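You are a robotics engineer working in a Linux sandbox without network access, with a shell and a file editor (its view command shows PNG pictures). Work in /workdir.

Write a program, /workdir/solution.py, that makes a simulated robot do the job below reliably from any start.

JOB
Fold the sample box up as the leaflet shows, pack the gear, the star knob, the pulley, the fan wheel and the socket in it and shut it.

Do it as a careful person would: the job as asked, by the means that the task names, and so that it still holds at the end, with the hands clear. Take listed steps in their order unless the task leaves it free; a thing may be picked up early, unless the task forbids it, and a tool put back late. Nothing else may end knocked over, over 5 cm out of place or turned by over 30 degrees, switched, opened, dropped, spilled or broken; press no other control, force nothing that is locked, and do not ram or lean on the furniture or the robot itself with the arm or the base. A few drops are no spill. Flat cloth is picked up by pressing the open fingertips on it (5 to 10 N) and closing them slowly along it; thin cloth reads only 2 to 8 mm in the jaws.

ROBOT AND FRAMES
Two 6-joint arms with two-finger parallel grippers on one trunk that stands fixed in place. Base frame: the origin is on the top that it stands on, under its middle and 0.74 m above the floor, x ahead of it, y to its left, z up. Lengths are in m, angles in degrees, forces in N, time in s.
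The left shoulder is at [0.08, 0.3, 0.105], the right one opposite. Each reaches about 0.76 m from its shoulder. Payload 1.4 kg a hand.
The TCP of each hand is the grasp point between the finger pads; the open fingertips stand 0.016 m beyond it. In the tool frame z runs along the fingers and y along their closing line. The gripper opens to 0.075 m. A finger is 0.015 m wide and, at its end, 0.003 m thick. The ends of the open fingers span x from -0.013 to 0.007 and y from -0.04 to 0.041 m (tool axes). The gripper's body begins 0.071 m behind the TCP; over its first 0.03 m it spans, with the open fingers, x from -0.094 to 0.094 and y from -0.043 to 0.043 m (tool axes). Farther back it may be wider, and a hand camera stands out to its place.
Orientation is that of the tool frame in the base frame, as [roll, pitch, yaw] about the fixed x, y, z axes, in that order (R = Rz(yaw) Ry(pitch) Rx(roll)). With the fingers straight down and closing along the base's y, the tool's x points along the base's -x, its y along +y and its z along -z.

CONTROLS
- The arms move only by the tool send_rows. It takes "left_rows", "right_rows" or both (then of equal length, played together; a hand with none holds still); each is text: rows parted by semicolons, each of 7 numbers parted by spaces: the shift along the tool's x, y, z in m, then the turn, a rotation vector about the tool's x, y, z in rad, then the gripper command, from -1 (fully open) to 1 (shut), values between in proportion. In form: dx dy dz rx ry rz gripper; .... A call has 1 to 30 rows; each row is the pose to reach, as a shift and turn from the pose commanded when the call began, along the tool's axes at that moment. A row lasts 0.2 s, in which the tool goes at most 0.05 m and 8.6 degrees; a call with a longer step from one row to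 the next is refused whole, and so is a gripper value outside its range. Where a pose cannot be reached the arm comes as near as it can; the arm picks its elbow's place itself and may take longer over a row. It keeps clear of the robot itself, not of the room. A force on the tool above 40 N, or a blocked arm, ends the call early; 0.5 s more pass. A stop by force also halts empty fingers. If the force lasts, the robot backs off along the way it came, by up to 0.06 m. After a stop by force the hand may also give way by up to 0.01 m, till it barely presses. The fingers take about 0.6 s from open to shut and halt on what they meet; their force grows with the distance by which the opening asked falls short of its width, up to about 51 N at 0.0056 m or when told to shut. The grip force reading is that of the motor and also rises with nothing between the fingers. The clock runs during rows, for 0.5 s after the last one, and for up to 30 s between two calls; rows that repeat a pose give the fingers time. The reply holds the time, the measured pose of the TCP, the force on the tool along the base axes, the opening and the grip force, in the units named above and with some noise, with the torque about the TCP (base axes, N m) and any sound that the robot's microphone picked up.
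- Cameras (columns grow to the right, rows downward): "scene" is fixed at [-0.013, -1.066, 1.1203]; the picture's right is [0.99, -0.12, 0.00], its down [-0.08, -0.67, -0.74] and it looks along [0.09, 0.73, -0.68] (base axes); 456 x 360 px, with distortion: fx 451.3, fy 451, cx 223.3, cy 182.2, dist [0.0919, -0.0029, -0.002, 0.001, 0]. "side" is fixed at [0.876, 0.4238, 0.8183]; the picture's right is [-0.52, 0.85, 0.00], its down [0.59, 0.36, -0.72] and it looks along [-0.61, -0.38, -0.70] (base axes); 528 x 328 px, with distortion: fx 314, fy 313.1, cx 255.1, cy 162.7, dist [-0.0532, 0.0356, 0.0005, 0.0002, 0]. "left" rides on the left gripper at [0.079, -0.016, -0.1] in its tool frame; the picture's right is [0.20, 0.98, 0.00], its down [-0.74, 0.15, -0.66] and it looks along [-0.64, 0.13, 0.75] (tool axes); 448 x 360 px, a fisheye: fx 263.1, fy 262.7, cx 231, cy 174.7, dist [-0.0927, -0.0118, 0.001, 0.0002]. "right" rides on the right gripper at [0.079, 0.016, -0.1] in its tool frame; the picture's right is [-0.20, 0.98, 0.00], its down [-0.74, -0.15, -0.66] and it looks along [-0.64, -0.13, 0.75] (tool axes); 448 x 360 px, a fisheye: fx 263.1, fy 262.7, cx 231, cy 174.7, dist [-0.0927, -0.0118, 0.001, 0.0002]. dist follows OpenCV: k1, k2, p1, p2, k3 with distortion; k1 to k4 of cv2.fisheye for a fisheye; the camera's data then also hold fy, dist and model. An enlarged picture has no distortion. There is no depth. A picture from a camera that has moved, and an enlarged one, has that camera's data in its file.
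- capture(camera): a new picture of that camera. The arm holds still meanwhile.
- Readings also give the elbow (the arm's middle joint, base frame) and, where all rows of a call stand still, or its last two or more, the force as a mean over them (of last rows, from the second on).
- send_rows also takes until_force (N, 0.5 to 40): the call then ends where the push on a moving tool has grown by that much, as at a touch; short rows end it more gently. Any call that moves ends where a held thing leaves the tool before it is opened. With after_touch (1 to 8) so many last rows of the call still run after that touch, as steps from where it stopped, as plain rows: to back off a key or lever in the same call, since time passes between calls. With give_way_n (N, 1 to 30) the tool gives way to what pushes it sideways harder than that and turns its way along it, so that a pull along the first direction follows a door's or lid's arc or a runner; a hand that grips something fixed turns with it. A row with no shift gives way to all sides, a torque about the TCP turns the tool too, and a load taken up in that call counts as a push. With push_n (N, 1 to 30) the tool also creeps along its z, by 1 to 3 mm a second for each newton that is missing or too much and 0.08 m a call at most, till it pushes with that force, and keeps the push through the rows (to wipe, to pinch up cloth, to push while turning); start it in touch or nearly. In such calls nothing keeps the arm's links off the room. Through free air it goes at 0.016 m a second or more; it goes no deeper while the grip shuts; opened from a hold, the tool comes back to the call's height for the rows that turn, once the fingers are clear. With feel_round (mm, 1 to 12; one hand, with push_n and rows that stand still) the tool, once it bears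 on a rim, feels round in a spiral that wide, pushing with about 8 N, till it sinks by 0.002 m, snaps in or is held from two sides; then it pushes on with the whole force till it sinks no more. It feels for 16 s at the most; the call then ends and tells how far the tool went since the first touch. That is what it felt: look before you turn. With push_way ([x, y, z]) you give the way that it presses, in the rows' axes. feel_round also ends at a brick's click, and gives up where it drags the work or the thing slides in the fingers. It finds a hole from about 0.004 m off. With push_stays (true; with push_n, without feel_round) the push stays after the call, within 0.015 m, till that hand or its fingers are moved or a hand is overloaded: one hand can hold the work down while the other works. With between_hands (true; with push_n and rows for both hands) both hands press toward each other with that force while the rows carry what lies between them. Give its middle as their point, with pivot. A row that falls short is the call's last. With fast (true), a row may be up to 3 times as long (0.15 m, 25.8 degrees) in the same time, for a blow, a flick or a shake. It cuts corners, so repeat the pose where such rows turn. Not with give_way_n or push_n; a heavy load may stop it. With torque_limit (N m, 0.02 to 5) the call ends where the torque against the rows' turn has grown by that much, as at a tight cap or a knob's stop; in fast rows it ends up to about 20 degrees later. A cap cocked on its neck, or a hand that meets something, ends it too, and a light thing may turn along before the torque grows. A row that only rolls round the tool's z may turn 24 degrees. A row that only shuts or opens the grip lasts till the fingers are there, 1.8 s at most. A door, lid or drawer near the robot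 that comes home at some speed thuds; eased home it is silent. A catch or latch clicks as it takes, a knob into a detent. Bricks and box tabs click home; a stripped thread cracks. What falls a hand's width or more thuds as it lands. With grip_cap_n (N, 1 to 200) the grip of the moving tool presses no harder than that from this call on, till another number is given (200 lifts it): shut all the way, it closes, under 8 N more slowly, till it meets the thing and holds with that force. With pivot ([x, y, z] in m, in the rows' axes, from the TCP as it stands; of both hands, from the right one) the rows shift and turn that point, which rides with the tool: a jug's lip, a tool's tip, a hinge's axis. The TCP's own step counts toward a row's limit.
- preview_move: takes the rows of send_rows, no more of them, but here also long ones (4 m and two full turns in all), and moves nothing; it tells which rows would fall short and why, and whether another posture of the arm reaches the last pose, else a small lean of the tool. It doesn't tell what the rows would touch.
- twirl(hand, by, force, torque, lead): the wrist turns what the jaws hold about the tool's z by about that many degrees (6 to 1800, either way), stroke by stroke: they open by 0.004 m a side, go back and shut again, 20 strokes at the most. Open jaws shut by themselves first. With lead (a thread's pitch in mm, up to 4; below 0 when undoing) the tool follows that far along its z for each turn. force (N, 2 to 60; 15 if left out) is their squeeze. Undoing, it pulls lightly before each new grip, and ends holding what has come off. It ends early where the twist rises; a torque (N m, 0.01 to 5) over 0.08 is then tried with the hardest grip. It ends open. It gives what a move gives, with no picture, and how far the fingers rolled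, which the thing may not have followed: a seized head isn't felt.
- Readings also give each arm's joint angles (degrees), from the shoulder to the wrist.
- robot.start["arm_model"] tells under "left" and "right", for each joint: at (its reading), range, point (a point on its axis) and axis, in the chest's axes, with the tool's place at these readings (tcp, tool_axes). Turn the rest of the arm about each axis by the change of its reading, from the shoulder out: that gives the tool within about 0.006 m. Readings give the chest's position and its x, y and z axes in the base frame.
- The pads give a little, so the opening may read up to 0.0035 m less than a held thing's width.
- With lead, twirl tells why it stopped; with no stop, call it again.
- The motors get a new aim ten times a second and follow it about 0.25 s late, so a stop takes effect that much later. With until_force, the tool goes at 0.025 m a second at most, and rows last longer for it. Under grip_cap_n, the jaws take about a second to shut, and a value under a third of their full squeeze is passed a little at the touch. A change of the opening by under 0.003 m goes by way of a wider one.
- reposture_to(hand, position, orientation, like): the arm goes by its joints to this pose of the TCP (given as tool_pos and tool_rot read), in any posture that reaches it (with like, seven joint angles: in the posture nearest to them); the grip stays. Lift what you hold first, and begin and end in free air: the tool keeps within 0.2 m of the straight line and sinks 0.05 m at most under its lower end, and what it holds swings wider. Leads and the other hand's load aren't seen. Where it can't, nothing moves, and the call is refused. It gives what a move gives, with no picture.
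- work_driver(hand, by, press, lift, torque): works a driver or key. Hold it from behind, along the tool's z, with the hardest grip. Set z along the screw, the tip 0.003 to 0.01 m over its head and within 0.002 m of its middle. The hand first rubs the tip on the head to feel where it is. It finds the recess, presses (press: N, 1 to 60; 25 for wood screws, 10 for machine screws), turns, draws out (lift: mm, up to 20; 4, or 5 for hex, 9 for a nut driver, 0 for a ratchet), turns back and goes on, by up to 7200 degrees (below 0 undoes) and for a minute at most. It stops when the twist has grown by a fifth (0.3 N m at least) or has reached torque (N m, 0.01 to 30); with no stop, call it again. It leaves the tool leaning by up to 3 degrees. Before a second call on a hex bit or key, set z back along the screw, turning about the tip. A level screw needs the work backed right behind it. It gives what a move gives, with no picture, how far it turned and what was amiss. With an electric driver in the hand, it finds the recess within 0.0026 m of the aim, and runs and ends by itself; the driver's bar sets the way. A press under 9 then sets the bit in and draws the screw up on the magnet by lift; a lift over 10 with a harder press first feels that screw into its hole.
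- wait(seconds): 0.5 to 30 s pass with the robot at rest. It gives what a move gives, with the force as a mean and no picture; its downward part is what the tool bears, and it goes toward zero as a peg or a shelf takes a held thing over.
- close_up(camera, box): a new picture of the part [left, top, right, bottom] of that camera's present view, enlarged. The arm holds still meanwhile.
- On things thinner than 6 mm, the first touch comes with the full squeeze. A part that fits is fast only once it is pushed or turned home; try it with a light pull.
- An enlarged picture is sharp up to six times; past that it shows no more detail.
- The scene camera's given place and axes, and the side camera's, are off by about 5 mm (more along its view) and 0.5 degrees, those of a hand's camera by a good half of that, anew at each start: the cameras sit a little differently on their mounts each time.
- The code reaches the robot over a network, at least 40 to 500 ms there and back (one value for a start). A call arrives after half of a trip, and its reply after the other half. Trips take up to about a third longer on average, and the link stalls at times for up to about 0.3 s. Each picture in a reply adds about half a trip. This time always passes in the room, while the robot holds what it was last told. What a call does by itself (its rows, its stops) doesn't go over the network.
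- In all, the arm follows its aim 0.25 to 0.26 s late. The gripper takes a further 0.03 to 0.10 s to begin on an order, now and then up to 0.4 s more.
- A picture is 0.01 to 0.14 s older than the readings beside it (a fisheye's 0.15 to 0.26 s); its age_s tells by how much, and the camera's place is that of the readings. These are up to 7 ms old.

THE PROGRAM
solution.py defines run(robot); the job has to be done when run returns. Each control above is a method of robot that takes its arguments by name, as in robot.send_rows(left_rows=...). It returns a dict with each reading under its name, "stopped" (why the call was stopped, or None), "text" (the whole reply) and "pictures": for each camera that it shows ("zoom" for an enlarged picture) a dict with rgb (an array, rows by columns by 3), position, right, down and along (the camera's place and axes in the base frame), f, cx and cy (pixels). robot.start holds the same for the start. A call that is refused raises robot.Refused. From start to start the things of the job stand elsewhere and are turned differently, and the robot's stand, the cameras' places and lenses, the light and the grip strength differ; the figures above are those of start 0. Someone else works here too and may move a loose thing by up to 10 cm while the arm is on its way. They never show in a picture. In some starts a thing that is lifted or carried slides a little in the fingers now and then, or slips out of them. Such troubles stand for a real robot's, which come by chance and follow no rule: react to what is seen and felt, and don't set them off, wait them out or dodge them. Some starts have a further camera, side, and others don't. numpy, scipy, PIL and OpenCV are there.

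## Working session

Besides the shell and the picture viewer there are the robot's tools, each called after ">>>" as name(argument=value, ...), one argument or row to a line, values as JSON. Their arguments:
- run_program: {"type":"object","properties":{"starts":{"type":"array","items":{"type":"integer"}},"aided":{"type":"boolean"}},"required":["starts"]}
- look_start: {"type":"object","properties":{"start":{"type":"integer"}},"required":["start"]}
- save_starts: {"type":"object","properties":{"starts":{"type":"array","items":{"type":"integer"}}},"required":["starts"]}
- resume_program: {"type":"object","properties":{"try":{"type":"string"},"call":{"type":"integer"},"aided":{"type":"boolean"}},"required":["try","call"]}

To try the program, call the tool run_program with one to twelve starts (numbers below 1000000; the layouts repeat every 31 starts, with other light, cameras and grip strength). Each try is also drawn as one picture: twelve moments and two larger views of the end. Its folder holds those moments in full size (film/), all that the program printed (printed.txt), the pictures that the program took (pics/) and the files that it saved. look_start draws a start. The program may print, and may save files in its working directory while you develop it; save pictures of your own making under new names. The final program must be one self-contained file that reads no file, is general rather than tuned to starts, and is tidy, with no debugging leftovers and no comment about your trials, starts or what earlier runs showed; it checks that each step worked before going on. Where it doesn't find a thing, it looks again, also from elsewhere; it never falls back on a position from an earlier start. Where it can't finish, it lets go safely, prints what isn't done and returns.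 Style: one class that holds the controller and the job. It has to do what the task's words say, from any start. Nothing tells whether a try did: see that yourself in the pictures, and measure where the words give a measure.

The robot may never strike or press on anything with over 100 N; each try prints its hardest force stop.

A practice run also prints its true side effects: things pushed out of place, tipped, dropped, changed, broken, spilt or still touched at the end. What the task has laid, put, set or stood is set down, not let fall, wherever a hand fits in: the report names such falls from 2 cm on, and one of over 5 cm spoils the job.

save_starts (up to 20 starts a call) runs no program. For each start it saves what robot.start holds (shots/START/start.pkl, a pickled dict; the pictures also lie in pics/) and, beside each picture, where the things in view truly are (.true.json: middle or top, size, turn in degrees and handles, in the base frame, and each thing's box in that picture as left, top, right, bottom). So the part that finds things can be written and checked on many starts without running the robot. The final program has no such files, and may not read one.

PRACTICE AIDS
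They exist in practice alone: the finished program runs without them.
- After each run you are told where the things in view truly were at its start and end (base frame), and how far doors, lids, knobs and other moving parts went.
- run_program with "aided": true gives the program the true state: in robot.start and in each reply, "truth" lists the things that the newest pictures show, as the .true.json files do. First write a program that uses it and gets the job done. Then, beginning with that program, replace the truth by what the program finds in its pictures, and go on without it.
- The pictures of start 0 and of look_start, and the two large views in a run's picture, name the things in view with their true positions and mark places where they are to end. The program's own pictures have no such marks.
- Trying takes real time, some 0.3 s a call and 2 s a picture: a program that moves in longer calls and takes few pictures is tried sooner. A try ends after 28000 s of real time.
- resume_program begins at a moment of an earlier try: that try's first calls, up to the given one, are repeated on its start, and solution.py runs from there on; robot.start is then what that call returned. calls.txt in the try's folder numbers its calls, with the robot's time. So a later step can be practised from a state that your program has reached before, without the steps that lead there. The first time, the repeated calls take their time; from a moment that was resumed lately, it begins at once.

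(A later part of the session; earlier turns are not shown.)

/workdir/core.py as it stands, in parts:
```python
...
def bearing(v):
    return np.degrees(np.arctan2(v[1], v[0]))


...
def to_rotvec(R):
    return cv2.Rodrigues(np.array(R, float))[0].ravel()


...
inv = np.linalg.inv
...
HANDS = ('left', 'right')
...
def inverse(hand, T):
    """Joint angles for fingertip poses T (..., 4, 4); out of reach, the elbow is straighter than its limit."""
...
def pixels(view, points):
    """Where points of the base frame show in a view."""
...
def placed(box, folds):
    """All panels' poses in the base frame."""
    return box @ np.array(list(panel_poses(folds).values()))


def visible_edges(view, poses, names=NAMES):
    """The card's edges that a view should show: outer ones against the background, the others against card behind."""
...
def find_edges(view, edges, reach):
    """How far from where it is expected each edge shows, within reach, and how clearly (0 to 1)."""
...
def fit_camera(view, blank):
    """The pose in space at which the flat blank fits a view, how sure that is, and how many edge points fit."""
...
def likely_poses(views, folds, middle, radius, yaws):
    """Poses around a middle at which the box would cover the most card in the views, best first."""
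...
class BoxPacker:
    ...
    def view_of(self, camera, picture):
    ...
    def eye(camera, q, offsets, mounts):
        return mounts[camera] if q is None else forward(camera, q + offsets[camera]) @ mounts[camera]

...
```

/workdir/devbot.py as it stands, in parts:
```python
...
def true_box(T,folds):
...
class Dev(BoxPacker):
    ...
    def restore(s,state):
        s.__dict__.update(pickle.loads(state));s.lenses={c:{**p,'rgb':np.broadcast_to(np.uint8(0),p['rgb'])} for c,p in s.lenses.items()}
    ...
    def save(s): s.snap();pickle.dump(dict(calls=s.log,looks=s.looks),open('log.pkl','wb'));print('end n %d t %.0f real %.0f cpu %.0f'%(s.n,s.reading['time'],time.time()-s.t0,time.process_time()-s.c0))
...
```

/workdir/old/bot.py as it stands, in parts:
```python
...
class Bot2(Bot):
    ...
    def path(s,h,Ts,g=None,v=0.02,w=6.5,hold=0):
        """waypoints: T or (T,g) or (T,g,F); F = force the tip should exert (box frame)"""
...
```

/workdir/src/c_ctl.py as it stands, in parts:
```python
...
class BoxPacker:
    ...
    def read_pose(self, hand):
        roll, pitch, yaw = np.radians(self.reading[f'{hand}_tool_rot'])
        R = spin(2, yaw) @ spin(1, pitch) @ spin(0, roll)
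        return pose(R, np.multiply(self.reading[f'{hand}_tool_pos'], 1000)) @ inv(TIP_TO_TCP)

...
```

>>> run_program(
  starts=[31,33,34,38,49,53,54,61],
  aided=true,
)

```text
start 31: the program ran to its end; ended at 115 s after 73 calls; force stops 0; side effects: none; picture: runs/049_start31/film.png
truly, at the start (base frame, m): sample box middle [0.187, -0.006, 0.002], turned 45.0 degrees; gear middle [0.409, 0.382, 0.017], turned -132.0 degrees; sample box inside top [0.186, -0.004, 0.003], turned 45.0 degrees; star knob middle [0.355, 0.323, 0.017], turned -132.0 degrees; pulley middle [0.466, 0.33, 0.017], turned -132.0 degrees; fan wheel middle [0.413, 0.27, 0.017], turned -132.0 degrees; socket middle [0.524, 0.278, 0.017], turned -132.0 degrees; sample board middle [0.435, 0.304, 0.004], turned -132.0 degrees; sample box inner wall middle [0.293, -0.113, 0.002], turned to 0.0 degrees (shut 90.0, open 0.0); sample box wall top middle [0.275, -0.095, 0.002], turned to -0.0 degrees (shut 90.0, open 0.0); sample box right back ear middle [0.196, 0.141, 0.002], turned to 0.0 degrees (shut 90.0, open 0.0); sample box right side middle [0.265, 0.071, 0.002], turned to 0.0 degrees (shut 90.0, open 0.0); sample box left front ear middle [0.181, -0.155, 0.002], turned to -0.0 degrees (shut 90.0, open 0.0); sample box front wall middle [0.257, -0.076, 0.002], turned to -0.0 degrees (shut 90.0, open 0.0); sample box right lid wing middle [0.12, 0.204, 0.002], turned to 0.0 degrees (shut 90.0, open 0.0); sample box right front ear middle [0.336, -0.002, 0.002], turned to -0.0 degrees (shut 90.0, open 0.0)
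truly, at the end (base frame, m): sample box middle [0.187, -0.006, 0.002], turned 45.0 degrees; gear middle [0.409, 0.382, 0.017], turned -132.0 degrees; sample box inside top [0.186, -0.004, 0.003], turned 45.0 degrees; star knob middle [0.355, 0.323, 0.017], turned -132.0 degrees; pulley middle [0.466, 0.33, 0.017], turned -132.0 degrees; fan wheel middle [0.413, 0.27, 0.017], turned -132.0 degrees; socket middle [0.524, 0.278, 0.017], turned -132.0 degrees; sample board middle [0.435, 0.304, 0.004], turned -132.0 degrees; sample box right back ear middle [0.196, 0.141, 0.002], turned to 0.0 degrees (shut 90.0, open 0.0); sample box right lid wing middle [0.12, 0.204, 0.002], turned to 0.0 degrees (shut 90.0, open 0.0); sample box left front ear middle [0.181, -0.155, 0.002], turned to -0.0 degrees (shut 90.0, open 0.0); sample box inner wall middle [0.293, -0.113, 0.002], turned to 0.0 degrees (shut 90.0, open 0.0); sample box wall top middle [0.275, -0.095, 0.002], turned to -0.0 degrees (shut 90.0, open 0.0); sample box right side middle [0.265, 0.071, 0.002], turned to 0.0 degrees (shut 90.0, open 0.0); sample box front wall middle [0.257, -0.076, 0.002], turned to -0.0 degrees (shut 90.0, open 0.0); sample box lid middle [0.052, 0.132, 0.002], turned to 0.0 degrees (shut 90.0, open 0.0)
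truly, parts that move: sample box inner wall turns from 90 (shut) to 0 (open) degrees: 0 at the start, 0 to 0 on the way, 0 at the end; sample box wall top turns from 90 (shut) to 0 (open) degrees: -0 at the start, -0 to -0 on the way, -0 at the end; sample box right back ear turns from 90 (shut) to 0 (open) degrees: 0 at the start, 0 to 0 on the way, 0 at the end; sample box right side turns from 90 (shut) to 0 (open) degrees: 0 at the start, 0 to 0 on the way, 0 at the end; sample box left front ear turns from 90 (shut) to 0 (open) degrees: -0 at the start, -0 to -0 on the way, -0 at the end; sample box front wall turns from 90 (shut) to 0 (open) degrees: -0 at the start, -0 to -0 on the way, -0 at the end; sample box right lid wing turns from 90 (shut) to 0 (open) degrees: 0 at the start, 0 to 0 on the way, 0 at the end; sample box right front ear turns from 90 (shut) to 0 (open) degrees: -0 at the start, -0 to -0 on the way, -0 at the end
23 calibration 12 [5.6 6.0 6.6 3.6 11.9 7.9 7.0 8.7 9.4 7.7 6.1 6.9] prior 9.7 
47 calibration 12 [11.0 15.8 37 3.2 4.3 12.5 5.6 9.4 10.6 8.2 5.9 6.6] prior 8.0 
71 calibration 12 [10.9 16.5 36 3.1 8.6 10.3 5.7 10.3 10.7 8.3 5.9 6.8] prior 7.7 
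TROUBLE the flat box was not found
end n 73 t 111 real 213 cpu 11

start 33: the program ran to its end; ended at 109 s after 73 calls; force stops 0; side effects: none; picture: runs/049_start33/film.png
truly, at the start (base frame, m): sample box middle [0.229, 0.063, 0.002], turned 39.0 degrees; gear middle [0.513, 0.158, 0.017], turned 45.0 degrees; sample box inside top [0.227, 0.065, 0.003], turned 39.0 degrees; star knob middle [0.57, 0.215, 0.017], turned 45.0 degrees; pulley middle [0.458, 0.213, 0.017], turned 45.0 degrees; fan wheel middle [0.514, 0.27, 0.017], turned 45.0 degrees; socket middle [0.403, 0.268, 0.017], turned 45.0 degrees; sample board middle [0.49, 0.237, 0.004], turned 45.0 degrees; sample box right back ear middle [0.251, 0.209, 0.002], turned to 0.0 degrees (shut 90.0, open 0.0); sample box right side middle [0.313, 0.132, 0.002], turned to 0.0 degrees (shut 90.0, open 0.0); sample box right lid wing middle [0.182, 0.278, 0.002], turned to 0.0 degrees (shut 90.0, open 0.0); sample box right front ear middle [0.377, 0.053, 0.002], turned to -0.0 degrees (shut 90.0, open 0.0); sample box inner wall middle [0.323, -0.054, 0.002], turned to 0.0 degrees (shut 90.0, open 0.0); sample box back wall middle [0.166, 0.141, 0.002], turned to -0.0 degrees (shut 90.0, open 0.0); sample box wall top middle [0.307, -0.034, 0.002], turned to -0.0 degrees (shut 90.0, open 0.0); sample box left front ear middle [0.208, -0.084, 0.002], turned to -0.0 degrees (shut 90.0, open 0.0)
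truly, at the end (base frame, m): sample box middle [0.229, 0.063, 0.002], turned 39.0 degrees; gear middle [0.513, 0.158, 0.017], turned 45.0 degrees; sample box inside top [0.227, 0.065, 0.003], turned 39.0 degrees; star knob middle [0.57, 0.215, 0.017], turned 45.0 degrees; pulley middle [0.458, 0.213, 0.017], turned 45.0 degrees; fan wheel middle [0.514, 0.27, 0.017], turned 45.0 degrees; socket middle [0.403, 0.268, 0.017], turned 45.0 degrees; sample box right lid wing middle [0.182, 0.278, 0.002], turned to 0.0 degrees (shut 90.0, open 0.0); sample box right back ear middle [0.251, 0.209, 0.002], turned to 0.0 degrees (shut 90.0, open 0.0); sample board middle [0.49, 0.237, 0.004], turned 45.0 degrees; sample box right side middle [0.313, 0.132, 0.002], turned to 0.0 degrees (shut 90.0, open 0.0); sample box lid middle [0.107, 0.214, 0.002], turned to 0.0 degrees (shut 90.0, open 0.0); sample box back wall middle [0.166, 0.141, 0.002], turned to -0.0 degrees (shut 90.0, open 0.0); sample box lid flap middle [0.05, 0.283, 0.002], turned to 0.0 degrees (shut 90.0, open 0.0); sample box left front ear middle [0.208, -0.084, 0.002], turned to -0.0 degrees (shut 90.0, open 0.0); sample box inner wall middle [0.323, -0.054, 0.002], turned to 0.0 degrees (shut 90.0, open 0.0)
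truly, parts that move: sample box right back ear turns from 90 (shut) to 0 (open) degrees: 0 at the start, 0 to 0 on the way, 0 at the end; sample box right side turns from 90 (shut) to 0 (open) degrees: 0 at the start, 0 to 0 on the way, 0 at the end; sample box right lid wing turns from 90 (shut) to 0 (open) degrees: 0 at the start, 0 to 0 on the way, 0 at the end; sample box right front ear turns from 90 (shut) to 0 (open) degrees: -0 at the start, -0 to -0 on the way, -0 at the end; sample box inner wall turns from 90 (shut) to 0 (open) degrees: 0 at the start, 0 to 0 on the way, 0 at the end; sample box back wall turns from 90 (shut) to 0 (open) degrees: -0 at the start, -0 to -0 on the way, -0 at the end; sample box wall top turns from 90 (shut) to 0 (open) degrees: -0 at the start, -0 to -0 on the way, -0 at the end; sample box left front ear turns from 90 (shut) to 0 (open) degrees: -0 at the start, -0 to -0 on the way, -0 at the end
23 calibration 12 [3.5 4.9 3.1 3.4 2.2 3.2 2.0 1.4 2.6 4.8 2.8 4.2] prior 11.5 
47 calibration 12 [3.0 4.2 3.1 3.4 2.7 3.6 1.7 1.2 2.9 4.7 2.9 4.2] prior 11.5 
71 calibration 12 [3.0 4.4 2.8 3.1 2.1 3.2 2.4 1.3 2.5 4.9 2.9 4.1] prior 11.7 
TROUBLE the flat box was not found
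end n 73 t 105 real 208 cpu 10

start 34: the program ran to its end; ended at 103 s after 59 calls; force stops 0; side effects: none; picture: runs/049_start34/film.png
truly, at the start (base frame, m): sample box middle [0.214, 0.042, 0.002], turned 62.0 degrees; gear middle [0.636, 0.298, 0.017], turned 138.0 degrees; sample box inside top [0.213, 0.042, 0.003], turned 62.0 degrees; star knob middle [0.576, 0.351, 0.017], turned 138.0 degrees; pulley middle [0.584, 0.24, 0.017], turned 138.0 degrees; fan wheel middle [0.524, 0.293, 0.017], turned 138.0 degrees; socket middle [0.531, 0.182, 0.017], turned 138.0 degrees; sample board middle [0.558, 0.271, 0.004], turned 138.0 degrees; sample box right side middle [0.266, 0.138, 0.002], turned to 0.0 degrees (shut 90.0, open 0.0); sample box right front ear middle [0.356, 0.09, 0.002], turned to -0.0 degrees (shut 90.0, open 0.0); sample box left front ear middle [0.253, -0.103, 0.002], turned to -0.0 degrees (shut 90.0, open 0.0); sample box right back ear middle [0.179, 0.184, 0.002], turned to 0.0 degrees (shut 90.0, open 0.0); sample box inner wall middle [0.347, -0.029, 0.002], turned to 0.0 degrees (shut 90.0, open 0.0); sample box wall top middle [0.325, -0.017, 0.002], turned to -0.0 degrees (shut 90.0, open 0.0); sample box front wall middle [0.302, -0.005, 0.002], turned to -0.0 degrees (shut 90.0, open 0.0); sample box right lid wing middle [0.088, 0.221, 0.002], turned to 0.0 degrees (shut 90.0, open 0.0)
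truly, at the end (base frame, m): sample box middle [0.214, 0.042, 0.002], turned 62.0 degrees; gear middle [0.636, 0.298, 0.017], turned 138.0 degrees; sample box inside top [0.213, 0.042, 0.003], turned 62.0 degrees; star knob middle [0.576, 0.351, 0.017], turned 138.0 degrees; pulley middle [0.584, 0.24, 0.017], turned 138.0 degrees; fan wheel middle [0.524, 0.293, 0.017], turned 138.0 degrees; socket middle [0.531, 0.182, 0.017], turned 138.0 degrees; sample board middle [0.558, 0.271, 0.004], turned 138.0 degrees; sample box right front ear middle [0.356, 0.09, 0.002], turned to -0.0 degrees (shut 90.0, open 0.0); sample box right side middle [0.266, 0.138, 0.002], turned to 0.0 degrees (shut 90.0, open 0.0); sample box left front ear middle [0.253, -0.103, 0.002], turned to -0.0 degrees (shut 90.0, open 0.0); sample box right back ear middle [0.179, 0.184, 0.002], turned to 0.0 degrees (shut 90.0, open 0.0); sample box front wall middle [0.302, -0.005, 0.002], turned to -0.0 degrees (shut 90.0, open 0.0); sample box wall top middle [0.325, -0.017, 0.002], turned to -0.0 degrees (shut 90.0, open 0.0); sample box inner wall middle [0.347, -0.029, 0.002], turned to 0.0 degrees (shut 90.0, open 0.0); sample box left side middle [0.163, -0.055, 0.002], turned to 0.0 degrees (shut 90.0, open 0.0)
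truly, parts that move: sample box right side turns from 90 (shut) to 0 (open) degrees: 0 at the start, 0 to 0 on the way, 0 at the end; sample box right front ear turns from 90 (shut) to 0 (open) degrees: -0 at the start, -0 to -0 on the way, -0 at the end; sample box left front ear turns from 90 (shut) to 0 (open) degrees: -0 at the start, -0 to -0 on the way, -0 at the end; sample box right back ear turns from 90 (shut) to 0 (open) degrees: 0 at the start, 0 to 0 on the way, 0 at the end; sample box inner wall turns from 90 (shut) to 0 (open) degrees: 0 at the start, 0 to 0 on the way, 0 at the end; sample box wall top turns from 90 (shut) to 0 (open) degrees: -0 at the start, -0 to -0 on the way, -0 at the end; sample box front wall turns from 90 (shut) to 0 (open) degrees: -0 at the start, -0 to -0 on the way, -0 at the end; sample box right lid wing turns from 90 (shut) to 0 (open) degrees: 0 at the start, 0 to 0 on the way, 0 at the end
27 calibration 14 [15.8 18.5 7.0 15.6 4.4 12.1 15.2 6.2 8.5 13.0 6.7 6.4 2.9 3.1] prior 7.0 
55 calibration 14 [4.1 2.3 2.1 2.2 7.4 4.6 2.6 1.9 5.7 5.8 2.5 2.2 2.3 2.0] prior 6.9 
survey box [-4.7 1.0] -1.1  edge -45 324 at [211 38] 61 ['scene', 'side']
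  offsets [0.1 0.3 0.8 -0.7 0.3 1.5] [-1.1 0.4 1.0 1.8 2.4 0.7]
  board [1.9 -6.5] g [-0.5 -8.6] sk [1.5 -4.0] p [-0.4 -7.0] fw [1.2 -5.5] s [-1.1 -6.6] yaw -0
== MARK 59 survey t=102 cpu=10
stopped
end n 59 t 102 real 177 cpu 10

start 38: the program ran to its end; ended at 54 s after 27 calls; force stops 0; side effects: none; picture: runs/049_start38/film.png
truly, at the start (base frame, m): sample box middle [0.188, 0.028, 0.002], turned 40.0 degrees; gear middle [0.453, 0.29, 0.017], turned -140.0 degrees; sample box inside top [0.187, 0.029, 0.003], turned 40.0 degrees; star knob middle [0.391, 0.239, 0.017], turned -140.0 degrees; pulley middle [0.503, 0.23, 0.017], turned -140.0 degrees; fan wheel middle [0.441, 0.179, 0.017], turned -140.0 degrees; socket middle [0.553, 0.17, 0.017], turned -140.0 degrees; sample board middle [0.468, 0.209, 0.004], turned -140.0 degrees; sample box right back ear middle [0.207, 0.173, 0.002], turned to 0.0 degrees (shut 90.0, open 0.0); sample box right side middle [0.271, 0.098, 0.002], turned to 0.0 degrees (shut 90.0, open 0.0); sample box inner wall middle [0.285, -0.087, 0.002], turned to 0.0 degrees (shut 90.0, open 0.0); sample box right lid wing middle [0.137, 0.242, 0.002], turned to 0.0 degrees (shut 90.0, open 0.0); sample box wall top middle [0.269, -0.068, 0.002], turned to -0.0 degrees (shut 90.0, open 0.0); sample box right front ear middle [0.337, 0.02, 0.002], turned to -0.0 degrees (shut 90.0, open 0.0); sample box left front ear middle [0.17, -0.12, 0.002], turned to -0.0 degrees (shut 90.0, open 0.0); sample box front wall middle [0.252, -0.048, 0.002], turned to -0.0 degrees (shut 90.0, open 0.0)
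truly, at the end (base frame, m): sample box middle [0.188, 0.028, 0.002], turned 40.0 degrees; gear middle [0.453, 0.29, 0.017], turned -140.0 degrees; sample box inside top [0.187, 0.029, 0.003], turned 40.0 degrees; star knob middle [0.391, 0.239, 0.017], turned -140.0 degrees; pulley middle [0.503, 0.23, 0.017], turned -140.0 degrees; fan wheel middle [0.441, 0.179, 0.017], turned -140.0 degrees; socket middle [0.553, 0.17, 0.017], turned -140.0 degrees; sample board middle [0.468, 0.209, 0.004], turned -140.0 degrees; sample box right side middle [0.271, 0.098, 0.002], turned to 0.0 degrees (shut 90.0, open 0.0); sample box right back ear middle [0.207, 0.173, 0.002], turned to 0.0 degrees (shut 90.0, open 0.0); sample box right front ear middle [0.337, 0.02, 0.002], turned to -0.0 degrees (shut 90.0, open 0.0); sample box right lid wing middle [0.137, 0.242, 0.002], turned to 0.0 degrees (shut 90.0, open 0.0); sample box inner wall middle [0.285, -0.087, 0.002], turned to 0.0 degrees (shut 90.0, open 0.0); sample box left front ear middle [0.17, -0.12, 0.002], turned to -0.0 degrees (shut 90.0, open 0.0); sample box wall top middle [0.269, -0.068, 0.002], turned to -0.0 degrees (shut 90.0, open 0.0); sample box back wall middle [0.124, 0.104, 0.002], turned to -0.0 degrees (shut 90.0, open 0.0)
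truly, parts that move: sample box right back ear turns from 90 (shut) to 0 (open) degrees: 0 at the start, 0 to 0 on the way, 0 at the end; sample box right side turns from 90 (shut) to 0 (open) degrees: 0 at the start, 0 to 0 on the way, 0 at the end; sample box inner wall turns from 90 (shut) to 0 (open) degrees: 0 at the start, 0 to 0 on the way, 0 at the end; sample box right lid wing turns from 90 (shut) to 0 (open) degrees: 0 at the start, 0 to 0 on the way, 0 at the end; sample box wall top turns from 90 (shut) to 0 (open) degrees: -0 at the start, -0 to -0 on the way, -0 at the end; sample box right front ear turns from 90 (shut) to 0 (open) degrees: -0 at the start, -0 to -0 on the way, -0 at the end; sample box left front ear turns from 90 (shut) to 0 (open) degrees: -0 at the start, -0 to -0 on the way, -0 at the end; sample box front wall turns from 90 (shut) to 0 (open) degrees: -0 at the start, -0 to -0 on the way, -0 at the end
23 calibration 12 [1.2 3.0 2.1 1.7 1.7 1.8 2.4 3.5 1.7 4.7 1.1 2.4] prior 8.4 
survey box [-0.9 0.1] 0.2  edge -45 326 at [187 27] 40 ['scene', 'side']
  offsets [-1.5 0.5 0.6 1.3 1.2 0.2] [0.7 0.3 -0.3 -0.5 1.4 0.6]
  board [0.1 4.9] g [1.7 6.8] sk [1.5 2.5] p [1.9 6.5] fw [2.6 5.8] s [2.5 7.1] yaw -7
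== MARK 27 survey t=52 cpu=6
stopped
end n 27 t 52 real 88 cpu 6

start 49: the program ran to its end; ended at 53 s after 31 calls; force stops 0; side effects: none; picture: runs/049_start49/film.png
truly, at the start (base frame, m): sample box middle [0.227, 0.026, 0.002], turned 13.0 degrees; gear middle [0.428, 0.408, 0.017], turned -109.0 degrees; sample box inside top [0.227, 0.028, 0.003], turned 13.0 degrees; star knob middle [0.402, 0.332, 0.017], turned -109.0 degrees; pulley middle [0.502, 0.383, 0.017], turned -109.0 degrees; fan wheel middle [0.476, 0.307, 0.017], turned -109.0 degrees; socket middle [0.576, 0.357, 0.017], turned -109.0 degrees; sample board middle [0.483, 0.347, 0.004], turned -109.0 degrees; sample box right lid wing middle [0.28, 0.239, 0.002], turned to 0.0 degrees (shut 90.0, open 0.0); sample box right back ear middle [0.311, 0.147, 0.002], turned to 0.0 degrees (shut 90.0, open 0.0); sample box inner wall middle [0.262, -0.121, 0.002], turned to 0.0 degrees (shut 90.0, open 0.0); sample box lid middle [0.184, 0.214, 0.002], turned to 0.0 degrees (shut 90.0, open 0.0); sample box lid flap middle [0.163, 0.301, 0.002], turned to 0.0 degrees (shut 90.0, open 0.0); sample box wall top middle [0.256, -0.096, 0.002], turned to -0.0 degrees (shut 90.0, open 0.0); sample box right front ear middle [0.357, -0.049, 0.002], turned to -0.0 degrees (shut 90.0, open 0.0); sample box right side middle [0.334, 0.051, 0.002], turned to 0.0 degrees (shut 90.0, open 0.0)
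truly, at the end (base frame, m): sample box middle [0.227, 0.026, 0.002], turned 13.0 degrees; gear middle [0.428, 0.408, 0.017], turned -109.0 degrees; sample box inside top [0.227, 0.028, 0.003], turned 13.0 degrees; star knob middle [0.402, 0.332, 0.017], turned -109.0 degrees; pulley middle [0.502, 0.383, 0.017], turned -109.0 degrees; fan wheel middle [0.476, 0.307, 0.017], turned -109.0 degrees; socket middle [0.576, 0.357, 0.017], turned -109.0 degrees; sample box right lid wing middle [0.28, 0.239, 0.002], turned to 0.0 degrees (shut 90.0, open 0.0); sample board middle [0.483, 0.347, 0.004], turned -109.0 degrees; sample box right back ear middle [0.311, 0.147, 0.002], turned to 0.0 degrees (shut 90.0, open 0.0); sample box lid flap middle [0.163, 0.301, 0.002], turned to 0.0 degrees (shut 90.0, open 0.0); sample box lid middle [0.184, 0.214, 0.002], turned to 0.0 degrees (shut 90.0, open 0.0); sample box back wall middle [0.205, 0.123, 0.002], turned to -0.0 degrees (shut 90.0, open 0.0); sample box inner wall middle [0.262, -0.121, 0.002], turned to 0.0 degrees (shut 90.0, open 0.0); sample box right side middle [0.334, 0.051, 0.002], turned to 0.0 degrees (shut 90.0, open 0.0); sample box wall top middle [0.256, -0.096, 0.002], turned to -0.0 degrees (shut 90.0, open 0.0)
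truly, parts that move: sample box right lid wing turns from 90 (shut) to 0 (open) degrees: 0 at the start, 0 to 0 on the way, 0 at the end; sample box right back ear turns from 90 (shut) to 0 (open) degrees: 0 at the start, 0 to 0 on the way, 0 at the end; sample box inner wall turns from 90 (shut) to 0 (open) degrees: 0 at the start, 0 to 0 on the way, 0 at the end; sample box lid turns from 90 (shut) to 0 (open) degrees: 0 at the start, 0 to 0 on the way, 0 at the end; sample box lid flap turns from 90 (shut) to 0 (open) degrees: 0 at the start, 0 to 0 on the way, 0 at the end; sample box wall top turns from 90 (shut) to 0 (open) degrees: -0 at the start, -0 to -0 on the way, -0 at the end; sample box right front ear turns from 90 (shut) to 0 (open) degrees: -0 at the start, -0 to -0 on the way, -0 at the end; sample box right side turns from 90 (shut) to 0 (open) degrees: 0 at the start, 0 to 0 on the way, 0 at the end
27 calibration 14 [2.9 3.9 2.4 2.7 4.9 3.0 2.2 3.9 1.6 1.7 1.6 2.5 2.3 2.1] prior 7.4 
survey box [9.8 -0.7] 0.5  edge -44 334 at [237 27] 14 ['scene', 'side']
  offsets [-1.1 0.4 -0.1 -1.5 -0.4 -3.8] [0.8 0.2 -0.1 -3.3 1.4 1.0]
  board [6.5 -1.1] g [10.0 7.4] sk [7.5 2.8] p [9.3 7.2] fw [9.9 6.0] s [10.3 9.5] yaw -14
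== MARK 31 survey t=52 cpu=6
stopped
end n 31 t 52 real 100 cpu 6

start 53: the program ran to its end; ended at 74 s after 49 calls; force stops 0; side effects: none; picture: runs/049_start53/film.png
truly, at the start (base frame, m): sample box middle [0.248, 0.058, 0.002], turned 24.0 degrees; gear middle [0.548, 0.373, 0.017], turned 134.0 degrees; sample box inside top [0.248, 0.06, 0.003], turned 24.0 degrees; star knob middle [0.492, 0.43, 0.017], turned 134.0 degrees; pulley middle [0.492, 0.318, 0.017], turned 134.0 degrees; fan wheel middle [0.436, 0.375, 0.017], turned 134.0 degrees; socket middle [0.436, 0.264, 0.017], turned 134.0 degrees; sample box lid flap middle [0.132, 0.316, 0.002], turned to 0.0 degrees (shut 90.0, open 0.0); sample box inner wall middle [0.31, -0.079, 0.002], turned to 0.0 degrees (shut 90.0, open 0.0); sample box wall top middle [0.3, -0.056, 0.002], turned to -0.0 degrees (shut 90.0, open 0.0); sample box right lid wing middle [0.258, 0.278, 0.002], turned to 0.0 degrees (shut 90.0, open 0.0); sample box front wall middle [0.289, -0.032, 0.002], turned to -0.0 degrees (shut 90.0, open 0.0); sample box lid middle [0.169, 0.234, 0.002], turned to 0.0 degrees (shut 90.0, open 0.0); sample box left front ear middle [0.191, -0.079, 0.002], turned to -0.0 degrees (shut 90.0, open 0.0); sample box right front ear middle [0.389, 0.01, 0.002], turned to -0.0 degrees (shut 90.0, open 0.0); sample box left lid wing middle [0.077, 0.196, 0.002], turned to 0.0 degrees (shut 90.0, open 0.0)
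truly, at the end (base frame, m): sample box middle [0.248, 0.058, 0.002], turned 24.0 degrees; gear middle [0.548, 0.373, 0.017], turned 134.0 degrees; sample box inside top [0.248, 0.06, 0.003], turned 24.0 degrees; star knob middle [0.492, 0.43, 0.017], turned 134.0 degrees; pulley middle [0.492, 0.318, 0.017], turned 134.0 degrees; fan wheel middle [0.436, 0.375, 0.017], turned 134.0 degrees; socket middle [0.436, 0.264, 0.017], turned 134.0 degrees; sample board middle [0.468, 0.351, 0.004], turned 134.0 degrees; sample box right lid wing middle [0.258, 0.278, 0.002], turned to 0.0 degrees (shut 90.0, open 0.0); sample box right back ear middle [0.307, 0.193, 0.002], turned to 0.0 degrees (shut 90.0, open 0.0); sample box right side middle [0.348, 0.103, 0.002], turned to 0.0 degrees (shut 90.0, open 0.0); sample box lid middle [0.169, 0.234, 0.002], turned to 0.0 degrees (shut 90.0, open 0.0); sample box lid flap middle [0.132, 0.316, 0.002], turned to 0.0 degrees (shut 90.0, open 0.0); sample box back wall middle [0.207, 0.149, 0.002], turned to -0.0 degrees (shut 90.0, open 0.0); sample box inner wall middle [0.31, -0.079, 0.002], turned to 0.0 degrees (shut 90.0, open 0.0); sample box wall top middle [0.3, -0.056, 0.002], turned to -0.0 degrees (shut 90.0, open 0.0)
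truly, parts that move: sample box lid flap turns from 90 (shut) to 0 (open) degrees: 0 at the start, 0 to 0 on the way, 0 at the end; sample box inner wall turns from 90 (shut) to 0 (open) degrees: 0 at the start, 0 to 0 on the way, 0 at the end; sample box wall top turns from 90 (shut) to 0 (open) degrees: -0 at the start, -0 to -0 on the way, -0 at the end; sample box right lid wing turns from 90 (shut) to 0 (open) degrees: 0 at the start, 0 to 0 on the way, 0 at the end; sample box front wall turns from 90 (shut) to 0 (open) degrees: -0 at the start, -0 to -0 on the way, -0 at the end; sample box lid turns from 90 (shut) to 0 (open) degrees: 0 at the start, 0 to 0 on the way, 0 at the end; sample box left front ear turns from 90 (shut) to 0 (open) degrees: -0 at the start, -0 to -0 on the way, -0 at the end; sample box right front ear turns from 90 (shut) to 0 (open) degrees: -0 at the start, -0 to -0 on the way, -0 at the end
21 calibration 11 [5.7 4.1 1.8 3.9 4.6 5.3 2.9 3.1 3.3 2.3 2.9] prior 8.4 
45 calibration 12 [7.8 3.6 2.4 3.6 4.7 3.4 6.7 3.0 3.1 3.4 2.2 2.7] prior 7.2 
survey box [3.0 7.0] 0.4  edge -44 323 at [248 66] 25 ['scene', 'side']
  offsets [-0.5 0.2 0.6 0.3 2.9 -5.7] [2.0 0.4 -0.1 -3.3 0.3 3.6]
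  board [2.3 7.8] g [-0.5 12.5] sk [0.3 9.7] p [1.0 13.1] fw [0.5 13.3] s [-0.3 12.8] yaw -9
== MARK 49 survey t=74 cpu=9
stopped
end n 49 t 74 real 140 cpu 9

start 54: the program ran to its end; ended at 52 s after 34 calls; force stops 0; side effects: none; picture: runs/049_start54/film.png
truly, at the start (base frame, m): sample box middle [0.194, 0.099, 0.002], turned 73.0 degrees; gear middle [0.258, 0.496, 0.017], turned -179.0 degrees; sample box inside top [0.192, 0.1, 0.003], turned 73.0 degrees; star knob middle [0.178, 0.494, 0.017], turned -179.0 degrees; pulley middle [0.259, 0.418, 0.017], turned -179.0 degrees; fan wheel middle [0.179, 0.416, 0.017], turned -179.0 degrees; socket middle [0.261, 0.34, 0.017], turned -179.0 degrees; sample board middle [0.219, 0.423, 0.004], turned -179.0 degrees; sample box left front ear middle [0.259, -0.035, 0.002], turned to -0.0 degrees (shut 90.0, open 0.0); sample box right back ear middle [0.132, 0.233, 0.002], turned to 0.0 degrees (shut 90.0, open 0.0); sample box right lid wing middle [0.036, 0.252, 0.002], turned to 0.0 degrees (shut 90.0, open 0.0); sample box right side middle [0.226, 0.204, 0.002], turned to 0.0 degrees (shut 90.0, open 0.0); sample box inner wall middle [0.338, 0.055, 0.002], turned to 0.0 degrees (shut 90.0, open 0.0); sample box wall top middle [0.314, 0.062, 0.002], turned to -0.0 degrees (shut 90.0, open 0.0); sample box left side middle [0.162, -0.005, 0.002], turned to 0.0 degrees (shut 90.0, open 0.0); sample box front wall middle [0.289, 0.07, 0.002], turned to -0.0 degrees (shut 90.0, open 0.0)
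truly, at the end (base frame, m): sample box middle [0.194, 0.099, 0.002], turned 73.0 degrees; gear middle [0.258, 0.496, 0.017], turned -179.0 degrees; sample box inside top [0.192, 0.1, 0.003], turned 73.0 degrees; star knob middle [0.178, 0.494, 0.017], turned -179.0 degrees; pulley middle [0.259, 0.418, 0.017], turned -179.0 degrees; fan wheel middle [0.179, 0.416, 0.017], turned -179.0 degrees; socket middle [0.261, 0.34, 0.017], turned -179.0 degrees; sample board middle [0.219, 0.423, 0.004], turned -179.0 degrees; sample box right side middle [0.226, 0.204, 0.002], turned to 0.0 degrees (shut 90.0, open 0.0); sample box right front ear middle [0.323, 0.174, 0.002], turned to -0.0 degrees (shut 90.0, open 0.0); sample box right back ear middle [0.132, 0.233, 0.002], turned to 0.0 degrees (shut 90.0, open 0.0); sample box front wall middle [0.289, 0.07, 0.002], turned to -0.0 degrees (shut 90.0, open 0.0); sample box wall top middle [0.314, 0.062, 0.002], turned to -0.0 degrees (shut 90.0, open 0.0); sample box right lid wing middle [0.036, 0.252, 0.002], turned to 0.0 degrees (shut 90.0, open 0.0); sample box inner wall middle [0.338, 0.055, 0.002], turned to 0.0 degrees (shut 90.0, open 0.0); sample box back wall middle [0.099, 0.129, 0.002], turned to -0.0 degrees (shut 90.0, open 0.0)
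truly, parts that move: sample box left front ear turns from 90 (shut) to 0 (open) degrees: -0 at the start, -0 to -0 on the way, -0 at the end; sample box right back ear turns from 90 (shut) to 0 (open) degrees: 0 at the start, 0 to 0 on the way, 0 at the end; sample box right lid wing turns from 90 (shut) to 0 (open) degrees: 0 at the start, 0 to 0 on the way, 0 at the end; sample box right side turns from 90 (shut) to 0 (open) degrees: 0 at the start, 0 to 0 on the way, 0 at the end; sample box inner wall turns from 90 (shut) to 0 (open) degrees: 0 at the start, 0 to 0 on the way, 0 at the end; sample box wall top turns from 90 (shut) to 0 (open) degrees: -0 at the start, -0 to -0 on the way, -0 at the end; sample box left side turns from 90 (shut) to 0 (open) degrees: 0 at the start, 0 to 0 on the way, 0 at the end; sample box front wall turns from 90 (shut) to 0 (open) degrees: -0 at the start, -0 to -0 on the way, -0 at the end
10 calibration 6 [1.2 0.9 2.1 6.9 2.2 2.4] prior 6.9 
21 calibration 6 [1.3 1.1 2.0 7.0 2.1 2.4] prior 6.9 
32 calibration 6 [1.1 0.8 2.0 6.8 2.2 2.5] prior 6.9 
TROUBLE the flat box was not found
end n 34 t 50 real 99 cpu 5

start 61: the program ran to its end; ended at 102 s after 55 calls; force stops 0; side effects: none; picture: runs/049_start61/film.png
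truly, at the start (base frame, m): sample box middle [0.267, -0.172, 0.002], turned 92.0 degrees; gear middle [0.34, 0.168, 0.017], turned 101.0 degrees; sample box inside top [0.265, -0.172, 0.003], turned 92.0 degrees; star knob middle [0.324, 0.247, 0.017], turned 101.0 degrees; pulley middle [0.263, 0.153, 0.017], turned 101.0 degrees; fan wheel middle [0.247, 0.231, 0.017], turned 101.0 degrees; socket middle [0.187, 0.137, 0.017], turned 101.0 degrees; sample box left front ear middle [0.372, -0.277, 0.002], turned to -0.0 degrees (shut 90.0, open 0.0); sample box left side middle [0.27, -0.281, 0.002], turned to 0.0 degrees (shut 90.0, open 0.0); sample box wall top middle [0.392, -0.167, 0.002], turned to -0.0 degrees (shut 90.0, open 0.0); sample box inner wall middle [0.417, -0.167, 0.002], turned to 0.0 degrees (shut 90.0, open 0.0); sample box front wall middle [0.366, -0.168, 0.002], turned to -0.0 degrees (shut 90.0, open 0.0); sample board middle [0.261, 0.193, 0.004], turned 101.0 degrees; sample box left back ear middle [0.172, -0.284, 0.002], turned to 0.0 degrees (shut 90.0, open 0.0); sample box right front ear middle [0.365, -0.059, 0.002], turned to -0.0 degrees (shut 90.0, open 0.0); sample box back wall middle [0.167, -0.175, 0.002], turned to -0.0 degrees (shut 90.0, open 0.0)
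truly, at the end (base frame, m): sample box middle [0.267, -0.172, 0.002], turned 92.0 degrees; gear middle [0.34, 0.168, 0.017], turned 101.0 degrees; sample box inside top [0.265, -0.172, 0.003], turned 92.0 degrees; star knob middle [0.324, 0.247, 0.017], turned 101.0 degrees; pulley middle [0.263, 0.153, 0.017], turned 101.0 degrees; fan wheel middle [0.247, 0.231, 0.017], turned 101.0 degrees; socket middle [0.187, 0.137, 0.017], turned 101.0 degrees; sample box left side middle [0.27, -0.281, 0.002], turned to 0.0 degrees (shut 90.0, open 0.0); sample box left front ear middle [0.372, -0.277, 0.002], turned to -0.0 degrees (shut 90.0, open 0.0); sample box left back ear middle [0.172, -0.284, 0.002], turned to 0.0 degrees (shut 90.0, open 0.0); sample board middle [0.261, 0.193, 0.004], turned 101.0 degrees; sample box front wall middle [0.366, -0.168, 0.002], turned to -0.0 degrees (shut 90.0, open 0.0); sample box wall top middle [0.392, -0.167, 0.002], turned to -0.0 degrees (shut 90.0, open 0.0); sample box inner wall middle [0.417, -0.167, 0.002], turned to 0.0 degrees (shut 90.0, open 0.0); sample box back wall middle [0.167, -0.175, 0.002], turned to -0.0 degrees (shut 90.0, open 0.0); sample box left lid wing middle [0.074, -0.277, 0.002], turned to 0.0 degrees (shut 90.0, open 0.0)
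truly, parts that move: sample box left front ear turns from 90 (shut) to 0 (open) degrees: -0 at the start, -0 to -0 on the way, -0 at the end; sample box left side turns from 90 (shut) to 0 (open) degrees: 0 at the start, 0 to 0 on the way, 0 at the end; sample box wall top turns from 90 (shut) to 0 (open) degrees: -0 at the start, -0 to -0 on the way, -0 at the end; sample box inner wall turns from 90 (shut) to 0 (open) degrees: 0 at the start, 0 to 0 on the way, 0 at the end; sample box front wall turns from 90 (shut) to 0 (open) degrees: -0 at the start, -0 to -0 on the way, -0 at the end; sample box left back ear turns from 90 (shut) to 0 (open) degrees: 0 at the start, 0 to 0 on the way, 0 at the end; sample box right front ear turns from 90 (shut) to 0 (open) degrees: -0 at the start, -0 to -0 on the way, -0 at the end; sample box back wall turns from 90 (shut) to 0 (open) degrees: -0 at the start, -0 to -0 on the way, -0 at the end
17 calibration 9 [0.8 2.6 2.6 2.1 2.6 2.2 2.5 1.5 6.0] prior 4.0 
35 calibration 9 [0.8 2.6 2.3 2.4 2.6 2.1 2.5 1.4 6.3] prior 4.0 
53 calibration 9 [0.9 2.6 2.0 2.7 3.0 2.1 2.4 1.5 6.2] prior 3.8 
TROUBLE the flat box was not found
end n 55 t 96 real 172 cpu 8
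```

```bash
cd /workdir; cat > off.py <<'EOF'
"offline access to a logged run"
from devbot import *
import glob
from PIL import Image
class Run:
    def __init__(s,name):
        s.dir=f'/workdir/runs/{name}';L=pickle.load(open(s.dir+'/log.pkl','rb'));s.calls={l['n']:l for l in L['calls']};s.looks=L['looks']
    def picture(s,n,cam=None):
        l=s.calls[n];cam=cam or list(l['pics'])[0];f=glob.glob(f'{s.dir}/pics/{n:03d}_{cam}.png')[0]
        return {**l['pics'][cam],'rgb':np.array(Image.open(f).convert('RGB'))}
    def bot(s,n=None,state=None):
        b=Dev.__new__(Dev);b.log=[];b.seen={};b.restore(state or s.calls[n]['state']);return b
    def view(s,b,n):
        l=s.calls[n];b.reading=l['r'];return b.view_of(l['camera'],s.picture(n))
    def shots(s,a,z): return [n for n in range(a+1,z+1) if s.calls[n]['control'] in('capture','close_up')]
    def truth(s,a,z):
        T={}
        for n in s.shots(a,z): T.update({t['name']:t for t in s.calls[n]['truth'] or []})
        return T
def draw(view,poses,scale=2,reach=4,img=None):
    im=cv2.resize(view.picture['rgb'] if img is None else img,None,fx=scale,fy=scale,interpolation=cv2.INTER_CUBIC)
    dark=cv2.resize(np.uint8(view.range<np.inf),None,fx=scale,fy=scale,interpolation=cv2.INTER_NEAREST)>0;im[dark]=im[dark]*.7+(0,0,40)
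    e=visible_edges(view,poses);m,c=find_edges(view,e,reach)
    for p,k,o,d in zip(pixels(view,e.points),c,e.outer,m):
        cv2.circle(im,tuple(int(x) for x in (p+.5)*scale-.5),1,((0,255,0) if o else (0,255,255)) if k>.5 and abs(d)<2.2 else (255,0,0) if o else (255,0,255),-1)
    return im
def sheet(ims,cols,out,size=(448,360)):
    ims=[cv2.resize(i,size,interpolation=cv2.INTER_AREA) for i in ims];ims+=[ims[0]*0]*(-len(ims)%cols)
    Image.fromarray(np.vstack([np.hstack(ims[i:i+cols]) for i in range(0,len(ims),cols)])).save(out)
EOF
ls runs/049_start31/pics | head -20; cat > t10.py <<'EOF'
from off import *
R=Run(sys.argv[1]);b=R.bot(1);tb=true_box(R.truth(0,max(R.calls)),b.folds)[0];ims=[]
for n in R.shots(0,int(sys.argv[2])):
    v=R.view(b,n);cam=R.calls[n]['camera']
    g=likely_poses([v], b.folds, tb[:3, 3], 64, bearing(tb[:, 0]) + np.arange(-9, 10, 3))
    fits=[fit_camera(v,x) for x in g[:2]+[tb]];bl,info,cnt=max(fits,key=lambda f:f[2]);D=inv(tb)@bl
    print(n,cam,[int(f[2]) for f in fits],D[:3,3],np.degrees(to_rotvec(D[:3,:3])),'sd',np.sqrt(np.diag(inv(info+1e-6*np.eye(6))))*np.repeat([1,57],3),np.degrees(inverse(cam,b.read_pose(cam))) if cam in HANDS else '')
    ims.append(draw(v,placed(bl,b.folds)))
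sheet(ims,4,'v/a.png')
EOF
python3 t10.py 049_start31 23
```

```text
000_left.json
000_left.png
000_right.json
000_right.png
000_scene.json
000_scene.png
000_side.json
000_side.png
003_left.json
003_left.png
006_left.json
006_left.png
008_left.json
008_left.png
011_left.json
011_left.png
015_right.json
015_right.png
018_right.json
018_right.png
3 left [52, 102, 102] [-12.0 -13.0 -1.6] [-3.1 -0.5 -0.3] sd [0.3 0.5 0.3 0.1 0.3 0.1] [41 21 86 81 64 52]Traceback (most recent call last):
  File "/workdir/t10.py", line 4, in <module>
    v=R.view(b,n);cam=R.calls[n]['camera']
  File "/workdir/off.py", line 14, in view
    l=s.calls[n];b.reading=l['r'];return b.view_of(l['camera'],s.picture(n))
                                                               ~~~~~~~~~^^^
  File "/workdir/off.py", line 9, in picture
    l=s.calls[n];cam=cam or list(l['pics'])[0];f=glob.glob(f'{s.dir}/pics/{n:03d}_{cam}.png')[0]
                                                 ~~~~~~~~~~~~~~~~~~~~~~~~~~~~~~~~~~~~~~~~~~~~^^^
IndexError: list index out of range
```

```bash
cd /workdir; head -30 runs/049_start31/calls.txt | tr '\n' ';'; ls runs/049_start31/pics | grep png | tr '\n' ' '; python3 -c "
from off import *
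R=Run('049_start31')
print([(n,l['control'],list(l['pics'])) for n,l in R.calls.items()][:26])"; du -sh runs/049_start31
```

```text
1 1.9 s send_rows;2 4.5 s send_rows;3 4.7 s capture;4 7.1 s send_rows;5 7.3 s capture;6 9.8 s send_rows;7 9.9 s capture;8 13.2 s send_rows;9 13.3 s capture;10 18.6 s send_rows;11 21.2 s send_rows;12 21.3 s capture;13 23.8 s send_rows;14 23.9 s capture;15 26.4 s send_rows;16 26.5 s capture;17 29.8 s send_rows;18 29.9 s capture;19 35.2 s send_rows;20 35.4 s close_up;21 35.5 s capture;22 35.7 s close_up;23 35.9 s capture;24 38.6 s capture;25 38.8 s capture;26 42.0 s send_rows;27 42.1 s capture;28 44.6 s send_rows;29 44.7 s capture;30 47.2 s send_rows;000_left.png 000_right.png 000_scene.png 000_side.png 003_left.png 006_left.png 008_left.png 011_left.png 015_right.png 018_right.png 020_right.png 023_right.png 026_zoom.png 027_scene.png 028_zoom.png 029_side.png 030_scene.png 031_side.png 033_left.png 036_left.png 038_left.png 041_left.png 045_right.png 048_right.png 050_right.png 053_right.png 056_zoom.png 057_scene.png 058_zoom.png 059_side.png 060_scene.png 061_side.png 063_left.png 066_left.png 068_left.png 071_left.png 075_right.png 078_right.png 080_right.png 083_right.png 085_zoom.png 086_scene.png 087_zoom.png 088_side.png 089_scene.png 090_side.png [(0, 'start', ['scene', 'right', 'left', 'side']), (1, 'send_rows', []), (2, 'send_rows', []), (3, 'capture', ['left']), (4, 'send_rows', []), (5, 'capture', ['left']), (6, 'send_rows', []), (7, 'capture', ['left']), (8, 'send_rows', []), (9, 'capture', ['left']), (10, 'send_rows', []), (11, 'send_rows', []), (12, 'capture', ['right']), (13, 'send_rows', []), (14, 'capture', ['right']), (15, 'send_rows', []), (16, 'capture', ['right']), (17, 'send_rows', []), (18, 'capture', ['right']), (19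, 'send_rows', []), (20, 'close_up', ['zoom']), (21, 'capture', ['scene']), (22, 'close_up', ['zoom']), (23, 'capture', ['side']), (24, 'capture', ['scene']), (25, 'capture', ['side'])]
14M	runs/049_start31
```

```bash
cd /workdir; python3 - <<'EOF'
s=open('off.py').read()
s=s.replace("s.looks=L['looks']\n","s.looks=L['looks']\n        fs=sorted((f for f in glob.glob(s.dir+'/pics/*.png') if '/000_' not in f),key=lambda f:int(os.path.basename(f).split('_')[0]));ns=[n for n,l in s.calls.items() if n and l['pics']];s.files=dict(zip(ns[::-1],fs[::-1]))\n")
s=s.replace("f=glob.glob(f'{s.dir}/pics/{n:03d}_{cam}.png')[0]","f=s.files[n] if n else f'{s.dir}/pics/000_{cam}.png';assert cam in f")
open('off.py','w').write(s)
EOF
python3 t10.py 049_start31 23
```

```text
3 left [52, 102, 102] [-12.0 -13.0 -1.6] [-3.1 -0.5 -0.3] sd [0.3 0.5 0.3 0.1 0.3 0.1] [41 21 86 81 64 52]
5 left [89, 89, 42] [-23 -12.5 0.6] [-3.8 0.7 -0.3] sd [0.5 0.6 0.3 0.2 0.3 0.2] [65 23 79 78 90 27]
7 left [84, 84, 3] [-26 -17.4 14.4] [-3.7 2.4 -0.8] sd [0.3 1.4 0.4 0.2 0.2 0.2] [70 -13.4 122 45 91 -8.2]
9 left [126, 126, 20] [-30 -12.6 5.4] [-3.6 1.9 -0.5] sd [0.2 0.3 0.3 0.1 0.2 0.1] [74 14.5 89 77 90 -89]
12 right [99, 99, 99] [-9.7 -13.3 -0.2] [-1.6 2.5 1.3] sd [0.4 0.5 0.3 0.2 0.3 0.1] [36 16.2 93 80 65 50]
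14 right [95, 21, 95] [-4.3 -18.7 7.5] [-1.7 1.6 1.3] sd [0.5 1.0 0.5 0.2 0.4 0.2] [62 16.5 88 76 90 27]
16 right [102, 76, 102] [-4.1 -17.6 -1.0] [-2.3 1.7 -0.6] sd [0.6 0.7 0.5 0.1 0.2 0.3] [67 -20.0 126 47 90 -8.5]
18 right [87, 99, 99] [-5.5 -23 6.0] [-2.3 0.9 0.8] sd [0.6 0.9 0.3 0.1 0.4 0.1] [72 8.5 96 76 90 -88]
20 scene [195, 195, 195] [1.1 -7.0 -3.0] [0.1 -0.5 -0.1] sd [1.0 0.4 0.9 0.1 0.1 0.1] 
21 scene [190, 190, 190] [-7.6 -3.8 -8.9] [0.4 -0.8 -0.5] sd [1.2 0.5 1.0 0.1 0.1 0.1] 
22 side [194, 194] [-0.3 -3.7 9.3] [0.2 -0.3 -0.0] sd [1.4 0.7 1.5 0.1 0.1 0.1] 
23 side [173, 173] [-1.6 -4.7 10.5] [0.5 0.2 -0.1] sd [1.7 0.8 1.9 0.1 0.1 0.1] 
```

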